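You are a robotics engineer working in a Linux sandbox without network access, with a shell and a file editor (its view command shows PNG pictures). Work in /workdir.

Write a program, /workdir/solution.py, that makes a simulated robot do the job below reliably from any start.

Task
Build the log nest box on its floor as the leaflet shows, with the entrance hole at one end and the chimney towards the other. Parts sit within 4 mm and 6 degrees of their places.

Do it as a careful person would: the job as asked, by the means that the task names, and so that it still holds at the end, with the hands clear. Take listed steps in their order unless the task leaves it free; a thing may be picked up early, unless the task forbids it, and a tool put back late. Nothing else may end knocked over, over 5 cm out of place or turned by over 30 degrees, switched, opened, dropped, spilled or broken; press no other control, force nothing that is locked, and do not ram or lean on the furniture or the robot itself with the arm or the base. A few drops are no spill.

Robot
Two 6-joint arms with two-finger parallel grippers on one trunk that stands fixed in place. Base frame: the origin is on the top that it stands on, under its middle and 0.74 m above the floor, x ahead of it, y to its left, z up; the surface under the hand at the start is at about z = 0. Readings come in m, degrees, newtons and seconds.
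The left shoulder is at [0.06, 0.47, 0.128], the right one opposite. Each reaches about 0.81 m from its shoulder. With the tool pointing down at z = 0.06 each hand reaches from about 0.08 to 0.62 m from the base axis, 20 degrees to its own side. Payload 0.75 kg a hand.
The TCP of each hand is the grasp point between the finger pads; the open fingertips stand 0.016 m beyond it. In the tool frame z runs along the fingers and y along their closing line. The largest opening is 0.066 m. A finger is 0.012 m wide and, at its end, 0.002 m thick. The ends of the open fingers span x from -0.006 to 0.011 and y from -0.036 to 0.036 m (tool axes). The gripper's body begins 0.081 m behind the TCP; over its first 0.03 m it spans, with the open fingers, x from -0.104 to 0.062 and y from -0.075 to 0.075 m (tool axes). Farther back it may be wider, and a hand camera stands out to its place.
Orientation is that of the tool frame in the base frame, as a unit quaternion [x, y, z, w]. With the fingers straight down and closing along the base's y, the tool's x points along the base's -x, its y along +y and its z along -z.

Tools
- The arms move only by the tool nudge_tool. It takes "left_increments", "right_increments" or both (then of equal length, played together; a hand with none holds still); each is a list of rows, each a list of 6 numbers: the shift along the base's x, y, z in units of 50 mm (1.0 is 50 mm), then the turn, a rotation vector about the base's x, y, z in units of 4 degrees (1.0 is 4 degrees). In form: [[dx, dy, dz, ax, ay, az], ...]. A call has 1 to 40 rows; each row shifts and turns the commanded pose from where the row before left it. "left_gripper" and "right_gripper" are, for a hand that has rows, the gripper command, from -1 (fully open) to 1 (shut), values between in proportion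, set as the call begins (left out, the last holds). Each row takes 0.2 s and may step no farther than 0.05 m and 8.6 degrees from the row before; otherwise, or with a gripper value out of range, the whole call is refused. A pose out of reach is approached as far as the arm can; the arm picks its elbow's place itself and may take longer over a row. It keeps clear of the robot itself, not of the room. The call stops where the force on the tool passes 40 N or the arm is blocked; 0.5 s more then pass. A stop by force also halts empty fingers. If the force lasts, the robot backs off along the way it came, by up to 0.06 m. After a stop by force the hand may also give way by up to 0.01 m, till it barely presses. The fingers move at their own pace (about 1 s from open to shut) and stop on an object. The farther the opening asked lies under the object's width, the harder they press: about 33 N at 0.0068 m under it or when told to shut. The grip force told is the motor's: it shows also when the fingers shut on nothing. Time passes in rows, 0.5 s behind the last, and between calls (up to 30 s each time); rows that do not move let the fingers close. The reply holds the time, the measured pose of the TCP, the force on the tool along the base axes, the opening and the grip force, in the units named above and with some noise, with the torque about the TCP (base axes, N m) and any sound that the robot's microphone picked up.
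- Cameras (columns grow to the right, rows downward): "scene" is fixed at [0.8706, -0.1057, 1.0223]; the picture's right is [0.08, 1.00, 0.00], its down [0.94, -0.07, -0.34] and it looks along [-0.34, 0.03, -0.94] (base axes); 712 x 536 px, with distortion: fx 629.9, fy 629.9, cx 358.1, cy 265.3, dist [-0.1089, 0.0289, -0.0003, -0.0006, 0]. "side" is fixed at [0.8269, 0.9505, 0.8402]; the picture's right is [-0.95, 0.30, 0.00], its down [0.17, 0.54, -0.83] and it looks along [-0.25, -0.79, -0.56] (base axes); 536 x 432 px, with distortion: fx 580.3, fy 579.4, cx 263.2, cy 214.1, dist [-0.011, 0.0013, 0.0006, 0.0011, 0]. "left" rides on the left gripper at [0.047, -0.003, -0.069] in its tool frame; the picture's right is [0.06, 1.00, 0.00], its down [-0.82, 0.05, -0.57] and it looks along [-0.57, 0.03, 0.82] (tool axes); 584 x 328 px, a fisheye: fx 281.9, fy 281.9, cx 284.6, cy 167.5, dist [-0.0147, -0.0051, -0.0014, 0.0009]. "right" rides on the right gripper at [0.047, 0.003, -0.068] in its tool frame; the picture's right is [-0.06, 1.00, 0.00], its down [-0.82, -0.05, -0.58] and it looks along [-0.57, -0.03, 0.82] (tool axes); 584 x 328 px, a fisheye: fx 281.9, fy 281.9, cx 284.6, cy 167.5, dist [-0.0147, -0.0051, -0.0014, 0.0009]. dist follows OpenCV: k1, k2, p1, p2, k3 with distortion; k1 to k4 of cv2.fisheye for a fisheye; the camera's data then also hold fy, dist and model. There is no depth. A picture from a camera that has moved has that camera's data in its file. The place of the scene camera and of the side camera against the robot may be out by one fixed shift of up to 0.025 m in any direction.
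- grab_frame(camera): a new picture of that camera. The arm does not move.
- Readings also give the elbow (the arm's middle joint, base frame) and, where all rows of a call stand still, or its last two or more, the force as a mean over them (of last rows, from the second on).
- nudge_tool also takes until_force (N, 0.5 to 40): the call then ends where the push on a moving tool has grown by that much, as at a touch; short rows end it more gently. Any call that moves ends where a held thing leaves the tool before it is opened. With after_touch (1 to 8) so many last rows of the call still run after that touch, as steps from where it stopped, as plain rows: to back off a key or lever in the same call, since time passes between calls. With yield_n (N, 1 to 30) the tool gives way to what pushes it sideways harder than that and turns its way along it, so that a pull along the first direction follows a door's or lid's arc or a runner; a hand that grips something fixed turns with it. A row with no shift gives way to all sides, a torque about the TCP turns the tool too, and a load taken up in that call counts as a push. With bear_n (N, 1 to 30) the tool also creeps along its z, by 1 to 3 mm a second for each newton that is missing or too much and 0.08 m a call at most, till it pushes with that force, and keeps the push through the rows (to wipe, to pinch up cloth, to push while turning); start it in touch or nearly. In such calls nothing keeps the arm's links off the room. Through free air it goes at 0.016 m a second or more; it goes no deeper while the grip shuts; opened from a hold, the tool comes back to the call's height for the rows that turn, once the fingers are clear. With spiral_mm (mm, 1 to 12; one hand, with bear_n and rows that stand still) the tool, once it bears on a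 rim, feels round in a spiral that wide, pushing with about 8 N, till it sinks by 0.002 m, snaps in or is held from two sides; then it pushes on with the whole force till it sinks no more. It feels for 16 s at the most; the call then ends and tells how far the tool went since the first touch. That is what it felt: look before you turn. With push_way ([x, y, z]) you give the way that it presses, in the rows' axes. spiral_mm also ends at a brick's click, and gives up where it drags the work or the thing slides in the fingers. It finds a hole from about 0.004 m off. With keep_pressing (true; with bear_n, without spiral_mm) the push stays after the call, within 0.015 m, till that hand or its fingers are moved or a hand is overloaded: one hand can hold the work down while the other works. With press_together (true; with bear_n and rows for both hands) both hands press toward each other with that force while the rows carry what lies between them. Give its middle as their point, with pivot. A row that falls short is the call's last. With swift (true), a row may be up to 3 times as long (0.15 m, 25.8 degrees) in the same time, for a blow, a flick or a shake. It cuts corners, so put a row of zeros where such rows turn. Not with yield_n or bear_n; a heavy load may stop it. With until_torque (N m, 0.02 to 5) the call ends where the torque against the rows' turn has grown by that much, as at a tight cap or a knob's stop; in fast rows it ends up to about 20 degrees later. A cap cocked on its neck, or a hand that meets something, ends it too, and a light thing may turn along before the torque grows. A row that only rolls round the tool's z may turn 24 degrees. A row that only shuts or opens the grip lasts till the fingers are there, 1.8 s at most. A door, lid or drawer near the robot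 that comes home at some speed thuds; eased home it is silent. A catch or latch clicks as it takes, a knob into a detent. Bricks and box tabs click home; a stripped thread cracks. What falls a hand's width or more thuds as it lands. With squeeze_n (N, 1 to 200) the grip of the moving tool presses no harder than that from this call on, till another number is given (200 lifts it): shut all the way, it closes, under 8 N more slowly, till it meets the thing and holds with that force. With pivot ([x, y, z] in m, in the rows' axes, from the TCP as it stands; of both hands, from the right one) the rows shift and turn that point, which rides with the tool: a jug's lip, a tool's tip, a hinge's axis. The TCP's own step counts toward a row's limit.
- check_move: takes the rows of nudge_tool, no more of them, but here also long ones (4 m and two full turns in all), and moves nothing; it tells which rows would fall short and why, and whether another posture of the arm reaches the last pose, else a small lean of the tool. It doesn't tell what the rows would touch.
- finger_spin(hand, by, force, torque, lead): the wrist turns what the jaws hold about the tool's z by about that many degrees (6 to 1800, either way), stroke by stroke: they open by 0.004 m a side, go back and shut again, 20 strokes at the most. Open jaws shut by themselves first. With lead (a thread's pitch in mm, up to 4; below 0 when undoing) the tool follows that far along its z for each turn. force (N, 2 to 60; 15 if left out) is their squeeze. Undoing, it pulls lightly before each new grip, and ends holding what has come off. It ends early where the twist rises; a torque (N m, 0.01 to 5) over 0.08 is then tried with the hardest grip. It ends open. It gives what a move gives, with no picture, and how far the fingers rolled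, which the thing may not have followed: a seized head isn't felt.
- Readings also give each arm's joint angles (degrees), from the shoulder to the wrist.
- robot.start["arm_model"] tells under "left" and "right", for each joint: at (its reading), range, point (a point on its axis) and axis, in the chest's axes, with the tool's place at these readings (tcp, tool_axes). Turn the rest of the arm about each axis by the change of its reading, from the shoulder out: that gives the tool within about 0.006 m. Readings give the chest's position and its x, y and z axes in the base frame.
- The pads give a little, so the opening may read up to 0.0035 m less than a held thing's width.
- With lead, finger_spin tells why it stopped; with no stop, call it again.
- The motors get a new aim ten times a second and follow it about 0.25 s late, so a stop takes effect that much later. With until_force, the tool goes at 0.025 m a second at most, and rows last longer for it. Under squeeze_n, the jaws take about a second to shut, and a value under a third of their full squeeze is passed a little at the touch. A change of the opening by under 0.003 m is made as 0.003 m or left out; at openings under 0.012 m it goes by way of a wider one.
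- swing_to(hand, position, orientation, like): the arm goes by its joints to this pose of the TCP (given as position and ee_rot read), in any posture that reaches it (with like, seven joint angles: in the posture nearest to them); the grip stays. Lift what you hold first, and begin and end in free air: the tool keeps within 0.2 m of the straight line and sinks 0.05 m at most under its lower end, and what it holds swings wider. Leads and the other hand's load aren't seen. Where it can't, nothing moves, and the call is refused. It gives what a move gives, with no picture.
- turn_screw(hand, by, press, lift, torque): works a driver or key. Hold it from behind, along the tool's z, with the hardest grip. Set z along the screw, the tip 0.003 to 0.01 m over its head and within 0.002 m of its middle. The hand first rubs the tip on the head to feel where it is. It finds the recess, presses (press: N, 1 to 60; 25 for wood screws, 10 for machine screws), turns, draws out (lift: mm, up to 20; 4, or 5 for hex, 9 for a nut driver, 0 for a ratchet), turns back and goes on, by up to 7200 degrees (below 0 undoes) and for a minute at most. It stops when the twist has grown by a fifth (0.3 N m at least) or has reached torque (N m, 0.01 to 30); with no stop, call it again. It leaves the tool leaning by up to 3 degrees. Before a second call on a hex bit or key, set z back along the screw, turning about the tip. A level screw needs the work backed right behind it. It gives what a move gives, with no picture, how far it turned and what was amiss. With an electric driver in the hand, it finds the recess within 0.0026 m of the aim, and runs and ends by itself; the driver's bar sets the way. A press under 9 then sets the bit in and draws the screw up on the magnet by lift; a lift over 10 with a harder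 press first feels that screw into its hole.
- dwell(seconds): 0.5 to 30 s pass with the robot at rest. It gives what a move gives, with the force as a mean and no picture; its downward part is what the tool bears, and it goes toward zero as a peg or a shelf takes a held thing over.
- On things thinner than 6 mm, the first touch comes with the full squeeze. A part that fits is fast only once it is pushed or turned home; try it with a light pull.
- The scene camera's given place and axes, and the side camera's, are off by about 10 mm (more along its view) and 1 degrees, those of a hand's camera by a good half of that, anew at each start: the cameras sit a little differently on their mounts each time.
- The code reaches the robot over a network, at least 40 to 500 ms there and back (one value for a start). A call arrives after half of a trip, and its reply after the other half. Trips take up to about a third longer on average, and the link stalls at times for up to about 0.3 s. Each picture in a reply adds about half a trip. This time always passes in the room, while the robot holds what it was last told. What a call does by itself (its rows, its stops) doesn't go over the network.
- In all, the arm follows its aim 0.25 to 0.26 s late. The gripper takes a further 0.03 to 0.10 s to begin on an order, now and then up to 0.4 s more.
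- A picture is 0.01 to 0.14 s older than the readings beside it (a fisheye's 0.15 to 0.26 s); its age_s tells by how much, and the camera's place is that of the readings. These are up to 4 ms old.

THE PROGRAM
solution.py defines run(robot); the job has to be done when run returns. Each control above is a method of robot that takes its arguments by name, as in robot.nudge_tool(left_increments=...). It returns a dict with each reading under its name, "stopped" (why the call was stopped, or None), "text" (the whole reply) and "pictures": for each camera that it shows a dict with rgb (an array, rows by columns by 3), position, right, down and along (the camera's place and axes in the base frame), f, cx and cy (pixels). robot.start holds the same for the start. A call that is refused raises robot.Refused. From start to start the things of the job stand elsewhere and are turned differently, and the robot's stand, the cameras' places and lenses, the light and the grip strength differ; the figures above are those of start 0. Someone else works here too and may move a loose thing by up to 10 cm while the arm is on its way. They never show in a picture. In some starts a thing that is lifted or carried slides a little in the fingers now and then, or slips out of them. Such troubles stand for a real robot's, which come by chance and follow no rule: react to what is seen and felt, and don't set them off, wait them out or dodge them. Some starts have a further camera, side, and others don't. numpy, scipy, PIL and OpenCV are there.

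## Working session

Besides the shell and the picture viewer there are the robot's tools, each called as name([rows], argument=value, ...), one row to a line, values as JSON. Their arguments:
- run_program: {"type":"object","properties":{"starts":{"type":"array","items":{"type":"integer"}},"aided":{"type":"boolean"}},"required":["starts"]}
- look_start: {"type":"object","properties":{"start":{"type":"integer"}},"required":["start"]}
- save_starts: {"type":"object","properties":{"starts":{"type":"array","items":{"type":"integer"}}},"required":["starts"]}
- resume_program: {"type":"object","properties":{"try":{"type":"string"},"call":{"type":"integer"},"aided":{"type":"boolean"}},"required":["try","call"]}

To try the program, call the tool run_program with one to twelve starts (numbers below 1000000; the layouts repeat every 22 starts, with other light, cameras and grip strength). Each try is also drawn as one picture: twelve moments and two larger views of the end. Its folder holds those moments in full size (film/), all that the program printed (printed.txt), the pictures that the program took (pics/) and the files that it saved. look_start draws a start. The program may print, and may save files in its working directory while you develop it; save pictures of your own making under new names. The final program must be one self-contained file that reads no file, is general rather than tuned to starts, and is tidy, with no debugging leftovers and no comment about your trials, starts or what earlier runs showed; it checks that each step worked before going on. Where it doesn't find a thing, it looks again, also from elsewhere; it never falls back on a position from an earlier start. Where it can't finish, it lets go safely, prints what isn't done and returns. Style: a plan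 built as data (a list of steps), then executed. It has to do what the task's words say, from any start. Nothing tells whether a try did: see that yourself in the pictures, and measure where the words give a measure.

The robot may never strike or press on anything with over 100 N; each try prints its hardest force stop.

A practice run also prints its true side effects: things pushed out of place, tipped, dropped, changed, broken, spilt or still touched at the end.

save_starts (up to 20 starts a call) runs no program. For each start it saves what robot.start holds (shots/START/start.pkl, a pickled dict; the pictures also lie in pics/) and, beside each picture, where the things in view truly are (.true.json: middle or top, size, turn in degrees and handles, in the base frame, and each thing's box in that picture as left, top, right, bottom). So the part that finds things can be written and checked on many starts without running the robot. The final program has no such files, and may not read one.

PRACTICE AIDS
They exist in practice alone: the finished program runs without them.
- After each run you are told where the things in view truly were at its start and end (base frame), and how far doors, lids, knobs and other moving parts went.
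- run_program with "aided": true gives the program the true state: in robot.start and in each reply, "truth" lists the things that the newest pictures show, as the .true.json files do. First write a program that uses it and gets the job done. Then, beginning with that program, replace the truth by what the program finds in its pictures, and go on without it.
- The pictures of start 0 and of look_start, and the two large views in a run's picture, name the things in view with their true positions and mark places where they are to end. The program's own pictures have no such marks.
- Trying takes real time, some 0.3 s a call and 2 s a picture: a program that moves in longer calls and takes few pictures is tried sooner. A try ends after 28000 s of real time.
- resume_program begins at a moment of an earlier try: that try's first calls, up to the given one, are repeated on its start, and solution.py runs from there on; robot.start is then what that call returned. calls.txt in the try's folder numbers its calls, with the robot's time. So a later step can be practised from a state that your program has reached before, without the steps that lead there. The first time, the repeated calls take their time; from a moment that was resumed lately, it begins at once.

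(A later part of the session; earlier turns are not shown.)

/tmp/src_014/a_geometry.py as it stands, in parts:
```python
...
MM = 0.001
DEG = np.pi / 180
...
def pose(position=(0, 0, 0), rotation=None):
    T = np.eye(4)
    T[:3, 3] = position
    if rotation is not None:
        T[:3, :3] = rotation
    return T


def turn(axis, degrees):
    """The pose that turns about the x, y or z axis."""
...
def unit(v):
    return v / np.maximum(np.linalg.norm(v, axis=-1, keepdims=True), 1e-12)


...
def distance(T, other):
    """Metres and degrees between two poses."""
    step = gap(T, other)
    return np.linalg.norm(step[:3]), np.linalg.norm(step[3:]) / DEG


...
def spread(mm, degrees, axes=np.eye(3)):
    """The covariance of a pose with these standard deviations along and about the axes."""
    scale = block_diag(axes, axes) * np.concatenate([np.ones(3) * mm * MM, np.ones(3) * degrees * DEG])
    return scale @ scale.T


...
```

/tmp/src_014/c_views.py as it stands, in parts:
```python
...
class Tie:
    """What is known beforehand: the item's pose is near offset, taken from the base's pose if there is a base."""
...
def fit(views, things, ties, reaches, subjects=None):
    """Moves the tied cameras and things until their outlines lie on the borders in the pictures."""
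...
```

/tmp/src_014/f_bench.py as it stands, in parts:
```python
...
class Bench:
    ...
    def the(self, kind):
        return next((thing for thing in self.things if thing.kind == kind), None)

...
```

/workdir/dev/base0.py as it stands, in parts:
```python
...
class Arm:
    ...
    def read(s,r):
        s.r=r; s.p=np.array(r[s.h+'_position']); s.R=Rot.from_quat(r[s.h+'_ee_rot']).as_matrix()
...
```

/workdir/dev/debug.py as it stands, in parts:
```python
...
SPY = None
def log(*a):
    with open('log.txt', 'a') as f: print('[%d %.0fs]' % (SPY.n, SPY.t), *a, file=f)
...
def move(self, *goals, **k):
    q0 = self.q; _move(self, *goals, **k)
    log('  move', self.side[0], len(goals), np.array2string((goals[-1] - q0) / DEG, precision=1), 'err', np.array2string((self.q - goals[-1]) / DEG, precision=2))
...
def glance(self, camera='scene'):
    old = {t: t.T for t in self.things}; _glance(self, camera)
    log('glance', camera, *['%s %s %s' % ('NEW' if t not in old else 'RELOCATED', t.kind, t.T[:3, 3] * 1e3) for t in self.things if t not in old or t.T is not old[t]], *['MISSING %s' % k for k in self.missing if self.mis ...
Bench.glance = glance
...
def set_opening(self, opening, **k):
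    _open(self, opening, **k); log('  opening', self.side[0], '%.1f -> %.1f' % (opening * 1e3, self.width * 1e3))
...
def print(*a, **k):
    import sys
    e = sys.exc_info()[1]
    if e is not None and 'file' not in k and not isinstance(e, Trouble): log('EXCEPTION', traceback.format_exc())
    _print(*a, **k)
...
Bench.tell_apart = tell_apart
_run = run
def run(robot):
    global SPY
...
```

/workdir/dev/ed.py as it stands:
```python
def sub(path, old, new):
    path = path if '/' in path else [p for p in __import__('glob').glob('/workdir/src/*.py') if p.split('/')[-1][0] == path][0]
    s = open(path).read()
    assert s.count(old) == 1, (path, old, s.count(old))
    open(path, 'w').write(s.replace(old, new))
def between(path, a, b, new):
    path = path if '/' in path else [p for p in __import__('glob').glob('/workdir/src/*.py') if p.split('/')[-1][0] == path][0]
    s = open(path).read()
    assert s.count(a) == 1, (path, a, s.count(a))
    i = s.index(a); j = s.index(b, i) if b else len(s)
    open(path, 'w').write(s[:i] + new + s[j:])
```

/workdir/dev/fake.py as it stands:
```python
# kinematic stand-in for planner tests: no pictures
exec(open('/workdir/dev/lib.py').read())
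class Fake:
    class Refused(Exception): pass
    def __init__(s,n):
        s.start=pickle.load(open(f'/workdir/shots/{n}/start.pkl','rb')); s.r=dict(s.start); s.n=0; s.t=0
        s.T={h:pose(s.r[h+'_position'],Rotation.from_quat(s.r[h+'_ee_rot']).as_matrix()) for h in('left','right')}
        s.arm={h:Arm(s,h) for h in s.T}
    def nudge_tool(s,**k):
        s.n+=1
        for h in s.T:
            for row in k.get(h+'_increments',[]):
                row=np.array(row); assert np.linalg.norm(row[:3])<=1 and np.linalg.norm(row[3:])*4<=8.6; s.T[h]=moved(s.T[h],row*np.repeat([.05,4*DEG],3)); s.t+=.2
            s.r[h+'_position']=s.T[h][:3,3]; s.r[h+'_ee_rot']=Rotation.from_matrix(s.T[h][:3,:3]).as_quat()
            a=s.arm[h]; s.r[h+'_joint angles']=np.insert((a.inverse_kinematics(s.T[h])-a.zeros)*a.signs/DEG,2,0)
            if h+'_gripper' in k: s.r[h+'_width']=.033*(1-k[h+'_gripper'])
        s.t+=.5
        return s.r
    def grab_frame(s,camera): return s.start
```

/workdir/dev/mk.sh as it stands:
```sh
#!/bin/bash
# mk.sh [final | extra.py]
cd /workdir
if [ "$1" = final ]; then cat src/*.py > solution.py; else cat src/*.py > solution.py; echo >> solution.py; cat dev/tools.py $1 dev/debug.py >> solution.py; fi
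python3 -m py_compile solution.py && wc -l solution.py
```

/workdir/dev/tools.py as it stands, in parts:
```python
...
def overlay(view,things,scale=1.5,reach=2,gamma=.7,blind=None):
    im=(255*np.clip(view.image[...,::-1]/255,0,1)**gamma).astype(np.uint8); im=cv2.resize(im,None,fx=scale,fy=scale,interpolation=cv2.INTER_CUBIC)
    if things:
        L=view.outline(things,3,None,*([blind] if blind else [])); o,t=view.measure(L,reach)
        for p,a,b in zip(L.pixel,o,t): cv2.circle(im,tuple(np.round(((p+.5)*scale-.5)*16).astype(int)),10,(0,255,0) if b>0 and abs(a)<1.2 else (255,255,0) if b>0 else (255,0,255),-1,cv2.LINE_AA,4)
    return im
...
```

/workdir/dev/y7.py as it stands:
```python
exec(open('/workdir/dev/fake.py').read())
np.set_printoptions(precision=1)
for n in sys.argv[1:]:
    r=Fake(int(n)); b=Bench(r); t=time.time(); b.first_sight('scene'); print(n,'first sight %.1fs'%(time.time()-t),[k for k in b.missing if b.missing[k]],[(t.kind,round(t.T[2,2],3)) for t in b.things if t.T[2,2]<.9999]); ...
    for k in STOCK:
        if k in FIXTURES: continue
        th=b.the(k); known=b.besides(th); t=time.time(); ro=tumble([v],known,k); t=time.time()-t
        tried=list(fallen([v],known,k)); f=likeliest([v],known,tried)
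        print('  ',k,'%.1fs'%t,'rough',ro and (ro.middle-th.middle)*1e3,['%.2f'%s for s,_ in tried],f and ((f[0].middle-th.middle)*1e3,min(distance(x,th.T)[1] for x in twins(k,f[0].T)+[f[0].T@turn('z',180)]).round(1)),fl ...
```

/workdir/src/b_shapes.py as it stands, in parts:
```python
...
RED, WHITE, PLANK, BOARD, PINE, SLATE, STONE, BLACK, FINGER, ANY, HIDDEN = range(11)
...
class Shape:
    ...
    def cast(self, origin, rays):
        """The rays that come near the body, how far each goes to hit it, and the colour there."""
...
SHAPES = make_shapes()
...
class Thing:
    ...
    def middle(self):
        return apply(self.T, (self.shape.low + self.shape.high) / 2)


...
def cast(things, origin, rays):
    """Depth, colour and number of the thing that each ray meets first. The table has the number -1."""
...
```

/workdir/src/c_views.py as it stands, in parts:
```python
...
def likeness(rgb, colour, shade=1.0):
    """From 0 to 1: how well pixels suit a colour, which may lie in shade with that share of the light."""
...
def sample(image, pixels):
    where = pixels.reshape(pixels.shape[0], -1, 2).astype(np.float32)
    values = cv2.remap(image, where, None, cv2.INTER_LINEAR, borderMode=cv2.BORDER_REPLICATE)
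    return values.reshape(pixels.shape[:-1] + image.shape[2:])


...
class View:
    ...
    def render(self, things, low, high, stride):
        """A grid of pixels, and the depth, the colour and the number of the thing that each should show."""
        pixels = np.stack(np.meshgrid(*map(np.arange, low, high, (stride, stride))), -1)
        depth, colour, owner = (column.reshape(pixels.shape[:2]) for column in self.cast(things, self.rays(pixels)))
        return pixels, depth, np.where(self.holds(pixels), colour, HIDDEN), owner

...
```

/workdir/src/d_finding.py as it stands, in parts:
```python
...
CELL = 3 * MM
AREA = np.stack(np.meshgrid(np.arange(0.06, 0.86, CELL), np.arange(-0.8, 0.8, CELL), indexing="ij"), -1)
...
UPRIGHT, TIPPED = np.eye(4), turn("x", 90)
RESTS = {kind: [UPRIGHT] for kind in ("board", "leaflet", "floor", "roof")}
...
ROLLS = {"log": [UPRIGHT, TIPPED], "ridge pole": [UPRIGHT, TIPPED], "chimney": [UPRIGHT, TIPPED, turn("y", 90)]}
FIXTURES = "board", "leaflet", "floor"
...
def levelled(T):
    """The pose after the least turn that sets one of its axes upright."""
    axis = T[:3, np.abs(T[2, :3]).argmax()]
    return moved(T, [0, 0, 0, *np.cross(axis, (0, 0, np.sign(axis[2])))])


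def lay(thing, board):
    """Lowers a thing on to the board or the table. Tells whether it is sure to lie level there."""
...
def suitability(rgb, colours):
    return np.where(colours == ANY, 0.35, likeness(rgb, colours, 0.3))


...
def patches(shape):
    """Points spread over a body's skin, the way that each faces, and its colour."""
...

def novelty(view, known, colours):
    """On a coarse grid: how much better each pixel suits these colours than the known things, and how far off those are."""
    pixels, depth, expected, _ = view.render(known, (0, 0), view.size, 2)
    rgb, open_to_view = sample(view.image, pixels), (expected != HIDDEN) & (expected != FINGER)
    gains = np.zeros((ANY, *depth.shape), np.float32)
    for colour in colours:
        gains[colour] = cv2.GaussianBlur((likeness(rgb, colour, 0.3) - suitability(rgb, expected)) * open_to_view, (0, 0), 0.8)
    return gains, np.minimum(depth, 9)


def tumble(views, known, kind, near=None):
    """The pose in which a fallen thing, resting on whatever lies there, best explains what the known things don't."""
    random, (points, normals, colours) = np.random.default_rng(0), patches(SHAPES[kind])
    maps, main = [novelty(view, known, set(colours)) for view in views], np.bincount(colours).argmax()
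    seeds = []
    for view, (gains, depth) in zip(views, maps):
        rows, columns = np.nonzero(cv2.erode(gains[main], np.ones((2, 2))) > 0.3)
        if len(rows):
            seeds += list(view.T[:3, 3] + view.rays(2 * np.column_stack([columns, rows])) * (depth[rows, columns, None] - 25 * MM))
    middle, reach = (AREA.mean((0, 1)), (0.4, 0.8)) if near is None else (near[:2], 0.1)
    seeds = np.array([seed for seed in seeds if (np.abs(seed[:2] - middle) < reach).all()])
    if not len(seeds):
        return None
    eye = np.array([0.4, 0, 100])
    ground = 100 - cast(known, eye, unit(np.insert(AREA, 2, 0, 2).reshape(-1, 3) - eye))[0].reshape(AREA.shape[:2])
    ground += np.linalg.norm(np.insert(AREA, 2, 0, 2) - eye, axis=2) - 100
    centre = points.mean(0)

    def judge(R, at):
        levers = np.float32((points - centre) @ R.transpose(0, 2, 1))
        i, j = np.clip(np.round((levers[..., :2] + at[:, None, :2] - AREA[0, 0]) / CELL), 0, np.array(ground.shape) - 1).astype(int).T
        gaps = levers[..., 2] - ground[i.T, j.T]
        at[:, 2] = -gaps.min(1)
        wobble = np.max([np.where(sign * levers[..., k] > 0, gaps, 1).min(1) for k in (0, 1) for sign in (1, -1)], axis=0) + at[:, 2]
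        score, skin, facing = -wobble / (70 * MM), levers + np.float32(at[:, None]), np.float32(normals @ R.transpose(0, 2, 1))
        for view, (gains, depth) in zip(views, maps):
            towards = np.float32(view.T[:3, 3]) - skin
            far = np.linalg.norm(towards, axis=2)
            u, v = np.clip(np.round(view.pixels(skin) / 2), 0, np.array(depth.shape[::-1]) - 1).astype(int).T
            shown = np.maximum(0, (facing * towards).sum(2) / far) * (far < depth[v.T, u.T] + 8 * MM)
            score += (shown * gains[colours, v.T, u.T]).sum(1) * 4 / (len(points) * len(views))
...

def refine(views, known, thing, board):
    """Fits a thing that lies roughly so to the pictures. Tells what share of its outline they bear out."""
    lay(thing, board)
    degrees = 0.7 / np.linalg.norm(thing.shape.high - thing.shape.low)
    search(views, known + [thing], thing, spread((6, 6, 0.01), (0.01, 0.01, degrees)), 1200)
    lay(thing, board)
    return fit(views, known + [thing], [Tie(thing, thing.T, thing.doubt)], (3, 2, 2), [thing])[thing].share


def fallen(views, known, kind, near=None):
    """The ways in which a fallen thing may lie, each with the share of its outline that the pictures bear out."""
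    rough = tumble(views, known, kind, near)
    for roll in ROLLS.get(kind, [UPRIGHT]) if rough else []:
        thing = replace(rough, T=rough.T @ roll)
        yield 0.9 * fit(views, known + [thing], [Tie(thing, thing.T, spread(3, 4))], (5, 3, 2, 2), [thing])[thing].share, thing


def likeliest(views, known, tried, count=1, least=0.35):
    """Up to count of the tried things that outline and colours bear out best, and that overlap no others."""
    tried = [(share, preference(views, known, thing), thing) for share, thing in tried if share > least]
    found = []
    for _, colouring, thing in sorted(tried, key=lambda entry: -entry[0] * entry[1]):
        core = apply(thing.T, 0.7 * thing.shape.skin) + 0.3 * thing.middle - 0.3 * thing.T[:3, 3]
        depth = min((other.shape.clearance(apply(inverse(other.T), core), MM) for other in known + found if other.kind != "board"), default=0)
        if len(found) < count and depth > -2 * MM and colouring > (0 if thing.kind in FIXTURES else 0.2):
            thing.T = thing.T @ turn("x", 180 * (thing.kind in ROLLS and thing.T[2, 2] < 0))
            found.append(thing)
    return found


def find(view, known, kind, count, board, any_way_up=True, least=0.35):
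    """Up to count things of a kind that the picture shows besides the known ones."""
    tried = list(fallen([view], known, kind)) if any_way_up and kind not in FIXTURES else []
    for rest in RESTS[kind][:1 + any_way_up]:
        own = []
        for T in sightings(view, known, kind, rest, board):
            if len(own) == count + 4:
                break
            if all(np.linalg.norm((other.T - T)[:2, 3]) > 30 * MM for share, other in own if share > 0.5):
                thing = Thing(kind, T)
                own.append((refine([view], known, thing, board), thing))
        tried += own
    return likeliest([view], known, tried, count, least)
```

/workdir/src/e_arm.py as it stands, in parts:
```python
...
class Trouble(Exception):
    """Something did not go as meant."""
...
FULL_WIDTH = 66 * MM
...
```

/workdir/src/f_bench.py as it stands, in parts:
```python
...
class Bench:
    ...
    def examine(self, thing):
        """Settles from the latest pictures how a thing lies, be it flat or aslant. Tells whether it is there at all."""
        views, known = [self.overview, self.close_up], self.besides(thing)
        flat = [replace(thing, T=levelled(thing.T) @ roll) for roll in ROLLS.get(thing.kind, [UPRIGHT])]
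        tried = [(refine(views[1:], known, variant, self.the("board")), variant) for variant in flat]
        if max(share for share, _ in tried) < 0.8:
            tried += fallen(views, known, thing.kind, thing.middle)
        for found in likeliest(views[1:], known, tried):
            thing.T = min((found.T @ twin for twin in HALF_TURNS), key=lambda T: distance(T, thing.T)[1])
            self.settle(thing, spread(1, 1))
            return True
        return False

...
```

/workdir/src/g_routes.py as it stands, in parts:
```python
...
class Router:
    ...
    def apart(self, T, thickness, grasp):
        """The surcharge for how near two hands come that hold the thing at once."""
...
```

```bash
cd /workdir; export OMP_NUM_THREADS=1; cat > /tmp/e5.py <<'EOF'
exec(open('dev/ed.py').read())
between('d','def novelty(','def refine(','''def novelty(view, known, colours):
    """On a coarse grid: how much better each pixel suits these colours than the known things, and how far off those are."""
    pixels, depth, expected, _ = view.render(known, (0, 0), view.size, 2)
    rgb, open_to_view = sample(view.image, pixels), (expected != HIDDEN) & (expected != FINGER)
    gains = np.zeros((ANY, *depth.shape), np.float32)
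    for colour in colours:
        gains[colour] = cv2.GaussianBlur((likeness(rgb, colour, 0.3) - suitability(rgb, expected)) * open_to_view, (0, 0), 0.8)
    return gains, np.minimum(depth, 9)


def blots(view, gain, depth, size):
    """Points in the room behind the blots of a gain that are no wider than that size."""
    _, labels, boxes, _ = cv2.connectedComponentsWithStats(np.uint8(cv2.erode(gain, np.ones((2, 2))) > 0.3))
    rows, columns = np.nonzero((labels > 0) & (boxes[labels, 2:4].max(2) * 2 * depth / view.focal[0] < 1.5 * size))
    if not len(rows):
        return []
    return list(view.T[:3, 3] + view.rays(2 * np.column_stack([columns, rows])) * (depth[rows, columns, None] - 25 * MM))


def relief(things):
    """The height of what lies in each cell of the area."""
    eye = np.array([0.4, 0, 100])
    rays = unit(np.insert(AREA, 2, 0, 2).reshape(-1, 3) - eye)
    return (eye[2] + rays[:, 2] * cast(things, eye, rays)[0]).reshape(AREA.shape[:2])


def tumble(views, known, kind, near, reach):
    """The pose in which a fallen thing, resting on whatever lies there, best explains what the known things don't."""
    shape, random = SHAPES[kind], np.random.default_rng(0)
    points, normals, colours = patches(shape)
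    maps, main = [novelty(view, known, set(colours)) for view in views], np.bincount(colours).argmax()
    seeds = [seed for view, (gains, depth) in zip(views, maps) for seed in blots(view, gains[main], depth, np.linalg.norm(shape.high - shape.low))
             if (np.abs(seed - near)[:2] < reach).all()]
    if not seeds:
        return None
    ground, centre = relief(known), points.mean(0)

    def ranking(R, at):
        """Drops the poses on to the relief, and ranks them by the colours seen and by how firmly they rest."""
        levers, facing = (np.float32(vectors @ R.transpose(0, 2, 1)) for vectors in (points - centre, normals))
        i, j = np.clip((levers[..., :2] + at[:, None, :2] - AREA[0, 0]) / CELL + 0.5, 0, np.array(ground.shape) - 1).astype(int).T
        gaps = levers[..., 2] - ground[i.T, j.T]
        at[:, 2] = -gaps.min(1)
        wobble = np.max([np.where(sign * levers[..., k] > 0, gaps, 1).min(1) for k in (0, 1) for sign in (1, -1)], axis=0) + at[:, 2]
        score, skin = -wobble / (70 * MM), levers + np.float32(at[:, None])
        for view, (gains, depth) in zip(views, maps):
            towards = np.float32(view.T[:3, 3]) - skin
            far = np.linalg.norm(towards, axis=2)
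            u, v = np.clip(view.pixels(skin) / 2 + 0.5, 0, np.array(depth.shape[::-1]) - 1).astype(int).T
            shown = np.maximum(0, (facing * towards).sum(2) / far) * (far < depth[v.T, u.T] + 8 * MM)
            score += (shown * gains[colours, v.T, u.T]).sum(1) * 4 / (len(points) * len(views))
        return np.argsort(-score)

    count = 10000
    tilts = Rotation.from_rotvec(random.normal(size=(count, 3)) * random.choice([0, 10, 25, 45], (count, 1)) * DEG)
    yaws = Rotation.from_rotvec(random.uniform(-np.pi, np.pi, (count, 1)) * (0, 0, 1))
    R = (yaws * tilts).as_matrix() @ random.choice(RESTS[kind], count)[:, :3, :3]
    at = random.choice(seeds, count) - (R @ (random.choice(points[colours == main], count) - centre)[..., None])[..., 0]
    for scale in 14, 10, 7, 4, 2:
        best = np.repeat(ranking(R, at)[:60], 40)
        steps = random.normal(size=(len(best), 6)) * scale * np.repeat([MM, DEG], 3) * random.uniform(size=(len(best), 1))
        R, at = Rotation.from_rotvec(steps[:, 3:]).as_matrix() @ R[best], at[best] + steps[:, :3]
    best = ranking(R, at)[0]
    return Thing(kind, pose(at[best] - R[best] @ centre, R[best]), spread(5, 5))


''')
between('d','def fallen(','def likeliest(','''def fallen(views, known, kind, board, near, reach):
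    """The ways in which a fallen thing may lie, each with the share of its outline that the pictures bear out."""
    rough = tumble(views, known, kind, near, reach)
    for roll in ROLLS.get(kind, [UPRIGHT]) if rough else []:
        thing, flat = replace(rough, T=rough.T @ roll), Thing(kind, levelled(rough.T @ roll))
        if lay(flat, board) and abs(flat.middle[2] - thing.middle[2]) < 4 * MM and distance(flat.T, thing.T)[1] < 6:
            yield refine(views[-1:], known, flat, board), flat
        else:
            yield 0.85 * fit(views, known + [thing], [Tie(thing, thing.T, spread(3, 4))], (5, 3, 2, 2), [thing])[thing].share, thing


''')
sub('d','''    tried = list(fallen([view], known, kind)) if any_way_up and kind not in FIXTURES else []
''','''    tried = list(fallen([view], known, kind, board, board.middle, (0.32, 0.62))) if any_way_up and board and kind not in FIXTURES else []
''')
sub('f','tried += fallen(views, known, thing.kind, thing.middle)','tried += fallen(views, known, thing.kind, self.the("board"), thing.middle, 0.1)')
EOF
python3 /tmp/e5.py; sed -i 's/tumble(\[v\],known,k)/tumble([v],known,k,b.the("board").middle,(.32,.62))/; s/fallen(\[v\],known,k)/fallen([v],known,k,b.the("board"),b.the("board").middle,(.32,.62))/; s/round(t.T\[2,2\],3))/float(round(t.T[2,2],3)))/' dev/y7.py
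(python3 dev/y7.py 0 3 11 > /tmp/a.txt 2>&1 &  python3 dev/y7.py 20 14 22 > /tmp/b.txt 2>&1; wait); cat /tmp/a.txt /tmp/b.txt | sed 's/array//g; s/np.float64//g'
```

```text
0 first sight 12.8s [] [('roof', 1.0)]
   roof 1.2s rough [ 0.5  5.8 -3.9] ['0.74'] (([-2.2,  1.9, -4.6]), (0.4))
   log 1.2s rough [ 1.  -0.4 -0.2] ['0.96', '0.86'] (([-0.1,  0. ,  0. ]), (0.0))
   plain gable 1.4s rough [-1.4 -1.8  1. ] ['0.95'] (([-0. ,  0.3, -0. ]), (0.1))
   entrance gable 1.4s rough [ 2.5 -1.   0. ] ['0.68'] (([0., 0., 0.]), (0.0))
   ridge pole 1.6s rough [-1.   1.7  3.6] ['0.44', '0.47'] (([-0.7, -0.9,  2.4]), (45.0))
   chimney 1.3s rough [-0.6  0.3  1.6] ['0.57', '0.45', '0.51'] (([-2.3,  2.5,  2.9]), (62.1))
3 first sight 12.9s [] [('entrance gable', 1.0)]
   roof 1.1s rough [-2.6  9.  -6.6] ['0.78'] (([-0. ,  3.5, -8.4]), (0.3))
   log 1.2s rough [-0.5  1.   0.2] ['0.91', '0.78'] (([ 0. , -0.1, -0. ]), (0.1))
   plain gable 1.2s rough [ 1.5 -0.9  0.1] ['0.73'] (([ 0. , -0.2,  0.4]), (0.3))
   entrance gable 1.2s rough [-1.5 -0.1  8.3] ['0.78'] (([-1.6, -0.5,  8.5]), (6.5))
   ridge pole 1.4s rough [-0.2  0.4  0.6] ['0.56', '0.55'] (([ 0.3, -0.5,  0.4]), (5.8))
   chimney 1.2s rough [ 1.3  4.6 -0.9] ['0.68', '0.68', '0.27'] (([ 2.1,  4.7, -0.8]), (26.2))
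11 first sight 12.3s [] []
   roof 1.2s rough [ 2.6  6.7 -6.2] ['0.80'] (([-1.5,  2.3, -6.2]), (0.4))
   log 1.4s rough [-0.7  0.2  0.5] ['0.95', '0.76'] (([-0.,  0.,  0.]), (0.0))
   plain gable 1.5s rough [-0.3 -0.2  0.7] ['0.77'] (([-0. , -0.1, -0. ]), (0.0))
   entrance gable 1.5s rough [1.3 0.7 0.5] ['0.82'] (([ 0.1, -0.1, -0. ]), (0.1))
   ridge pole 1.7s rough [ 0.9 -1.3  1.5] ['0.91', '0.86'] (([0.3, 0. , 0. ]), (0.1))
   chimney 1.4s rough [-0.6  1.2 -2.7] ['0.72', '0.71', '0.64'] (([-1.7,  2.4, -2.2]), (9.5))
20 first sight 12.8s [] []
   roof 1.2s rough [-4.3  1.5 -7.4] ['0.32'] []
   log 1.3s rough [0.5 0.3 0.1] ['0.95', '0.78'] (([ 0. , -0.3, -0. ]), (0.0))
   plain gable 1.4s rough [-0.9 -0.1  0.1] ['0.78'] (([-0.,  0., -0.]), (0.0))
   entrance gable 1.5s rough [3.3 2.7 0.3] ['0.52'] (([0., 0., 0.]), (0.0))
   ridge pole 1.7s rough [ 2.2 -0.4  2.8] ['0.51', '0.49'] (([0.2, 0.4, 2.9]), (44.0))
   chimney 1.2s rough [ 0.3  0.3 -5.7] ['0.55', '0.58', '0.50'] (([-0.4,  0.1, -5.6]), (6.9))
14 first sight 13.0s [] []
   roof 1.1s rough [ 3.3  1.3 -5.5] ['0.79'] (([-1.1,  1.9, -4. ]), (0.5))
   log 1.2s rough [ 0.3  1.  -0.5] ['0.95', '0.82'] (([-0.,  0.,  0.]), (0.0))
   plain gable 1.2s rough [0.3 2.4 0.3] ['0.94'] (([-0.,  0.,  0.]), (0.0))
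   entrance gable 1.2s rough [ 0.4 -2.3  1.5] ['0.67'] (([ 0.1, -1.3,  2. ]), (0.8))
   ridge pole 1.4s rough [-1.4 -0.1  1.2] ['0.89', '0.86'] (([-0., -0., -0.]), (0.0))
   chimney 1.3s rough [-1.4  0.1 -4.5] ['0.69', '0.72', '0.64'] (([-1.8,  1.1, -3.9]), (14.3))
22 first sight 12.2s [] [('entrance gable', 1.0)]
   roof 1.2s rough [ -2.6 -23.3   0.9] ['0.59'] (([ -0.9, -15.4,   5.6]), (10.2))
   log 1.4s rough [-0.2 -0.9 -0.1] ['0.80', '0.86'] (([0.1, 0. , 0.1]), (90.0))
   plain gable 1.5s rough [-0.6 -2.5  0.5] ['0.88'] (([ 0. , -0.1, -0. ]), (0.0))
   entrance gable 1.4s rough [ 1.  -1.7 -0.6] ['0.64'] (([0., 0., 0.]), (0.0))
   ridge pole 1.5s rough [-1.2 -4.7  3.6] ['0.72', '0.71'] (([-1.5,  2.1, -0. ]), (1.8))
   chimney 1.4s rough [178.7 167.4  -9.8] ['0.30', '0.42', '0.34'] []
```

```bash
cd /workdir; export OMP_NUM_THREADS=1; cat > /tmp/e6.py <<'EOF'
exec(open('dev/ed.py').read())
sub('d','''    for roll in ROLLS.get(kind, [UPRIGHT]) if rough else []:
''','''    for roll in ROLLS.get(kind, [UPRIGHT]) + [turn("x", 45), turn("x", -45)] * (kind in ROLLS) if rough else []:
''')
sub('dev/debug.py','_run = run\n','''START = int(os.getcwd().split('start')[-1]) if 'start' in os.getcwd() else 0
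DICE, DROPS = np.random.default_rng(START), []
_travel = Bench.travel
def travel(self, arm, goal, opening=None, make_room=True):
    if 500000 <= START < 600000 and arm.load and len(DROPS) < 5 and DICE.random() < .2:
        way = self.way(arm, goal, opening)
        if way and self.apart(arm, goal) > .035:
            way = [arm.q] + way; k = int(np.argmax([np.abs(b - a)[[0, 2, 5]].sum() for a, b in zip(way, way[1:])]))
            arm.move(*way[1:k + 1], way[k] + DICE.uniform(.1, 1) * (way[k + 1] - way[k]))
            DROPS.append(1); log('HOOK DROP', arm.load.kind, arm.load.middle * 1e3)
            arm.set_opening(min(arm.thickness + .012, FULL_WIDTH)); arm.set_opening(0); raise Trouble('hook drop')
    return _travel(self, arm, goal, opening, make_room)
Bench.travel = travel
_run = run
''')
sub('dev/debug.py',"""    log('glance', camera,""","""    os.makedirs('ov', exist_ok=True); cv2.imwrite('ov/%04d_g.jpg' % SPY.n, overlay(self.overview, self.things, 1.))
    log('glance', camera,""")
EOF
python3 /tmp/e6.py; dev/mk.sh; python3 -c "
for n in range(500000,500030): print(n,n%22,end='; ')"
```

```text
2301 solution.py
500000 6; 500001 7; 500002 8; 500003 9; 500004 10; 500005 11; 500006 12; 500007 13; 500008 14; 500009 15; 500010 16; 500011 17; 500012 18; 500013 19; 500014 20; 500015 21; 500016 0; 500017 1; 500018 2; 500019 3; 500020 4; 500021 5; 500022 6; 500023 7; 500024 8; 500025 9; 500026 10; 500027 11; 500028 12; 500029 13; 
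```

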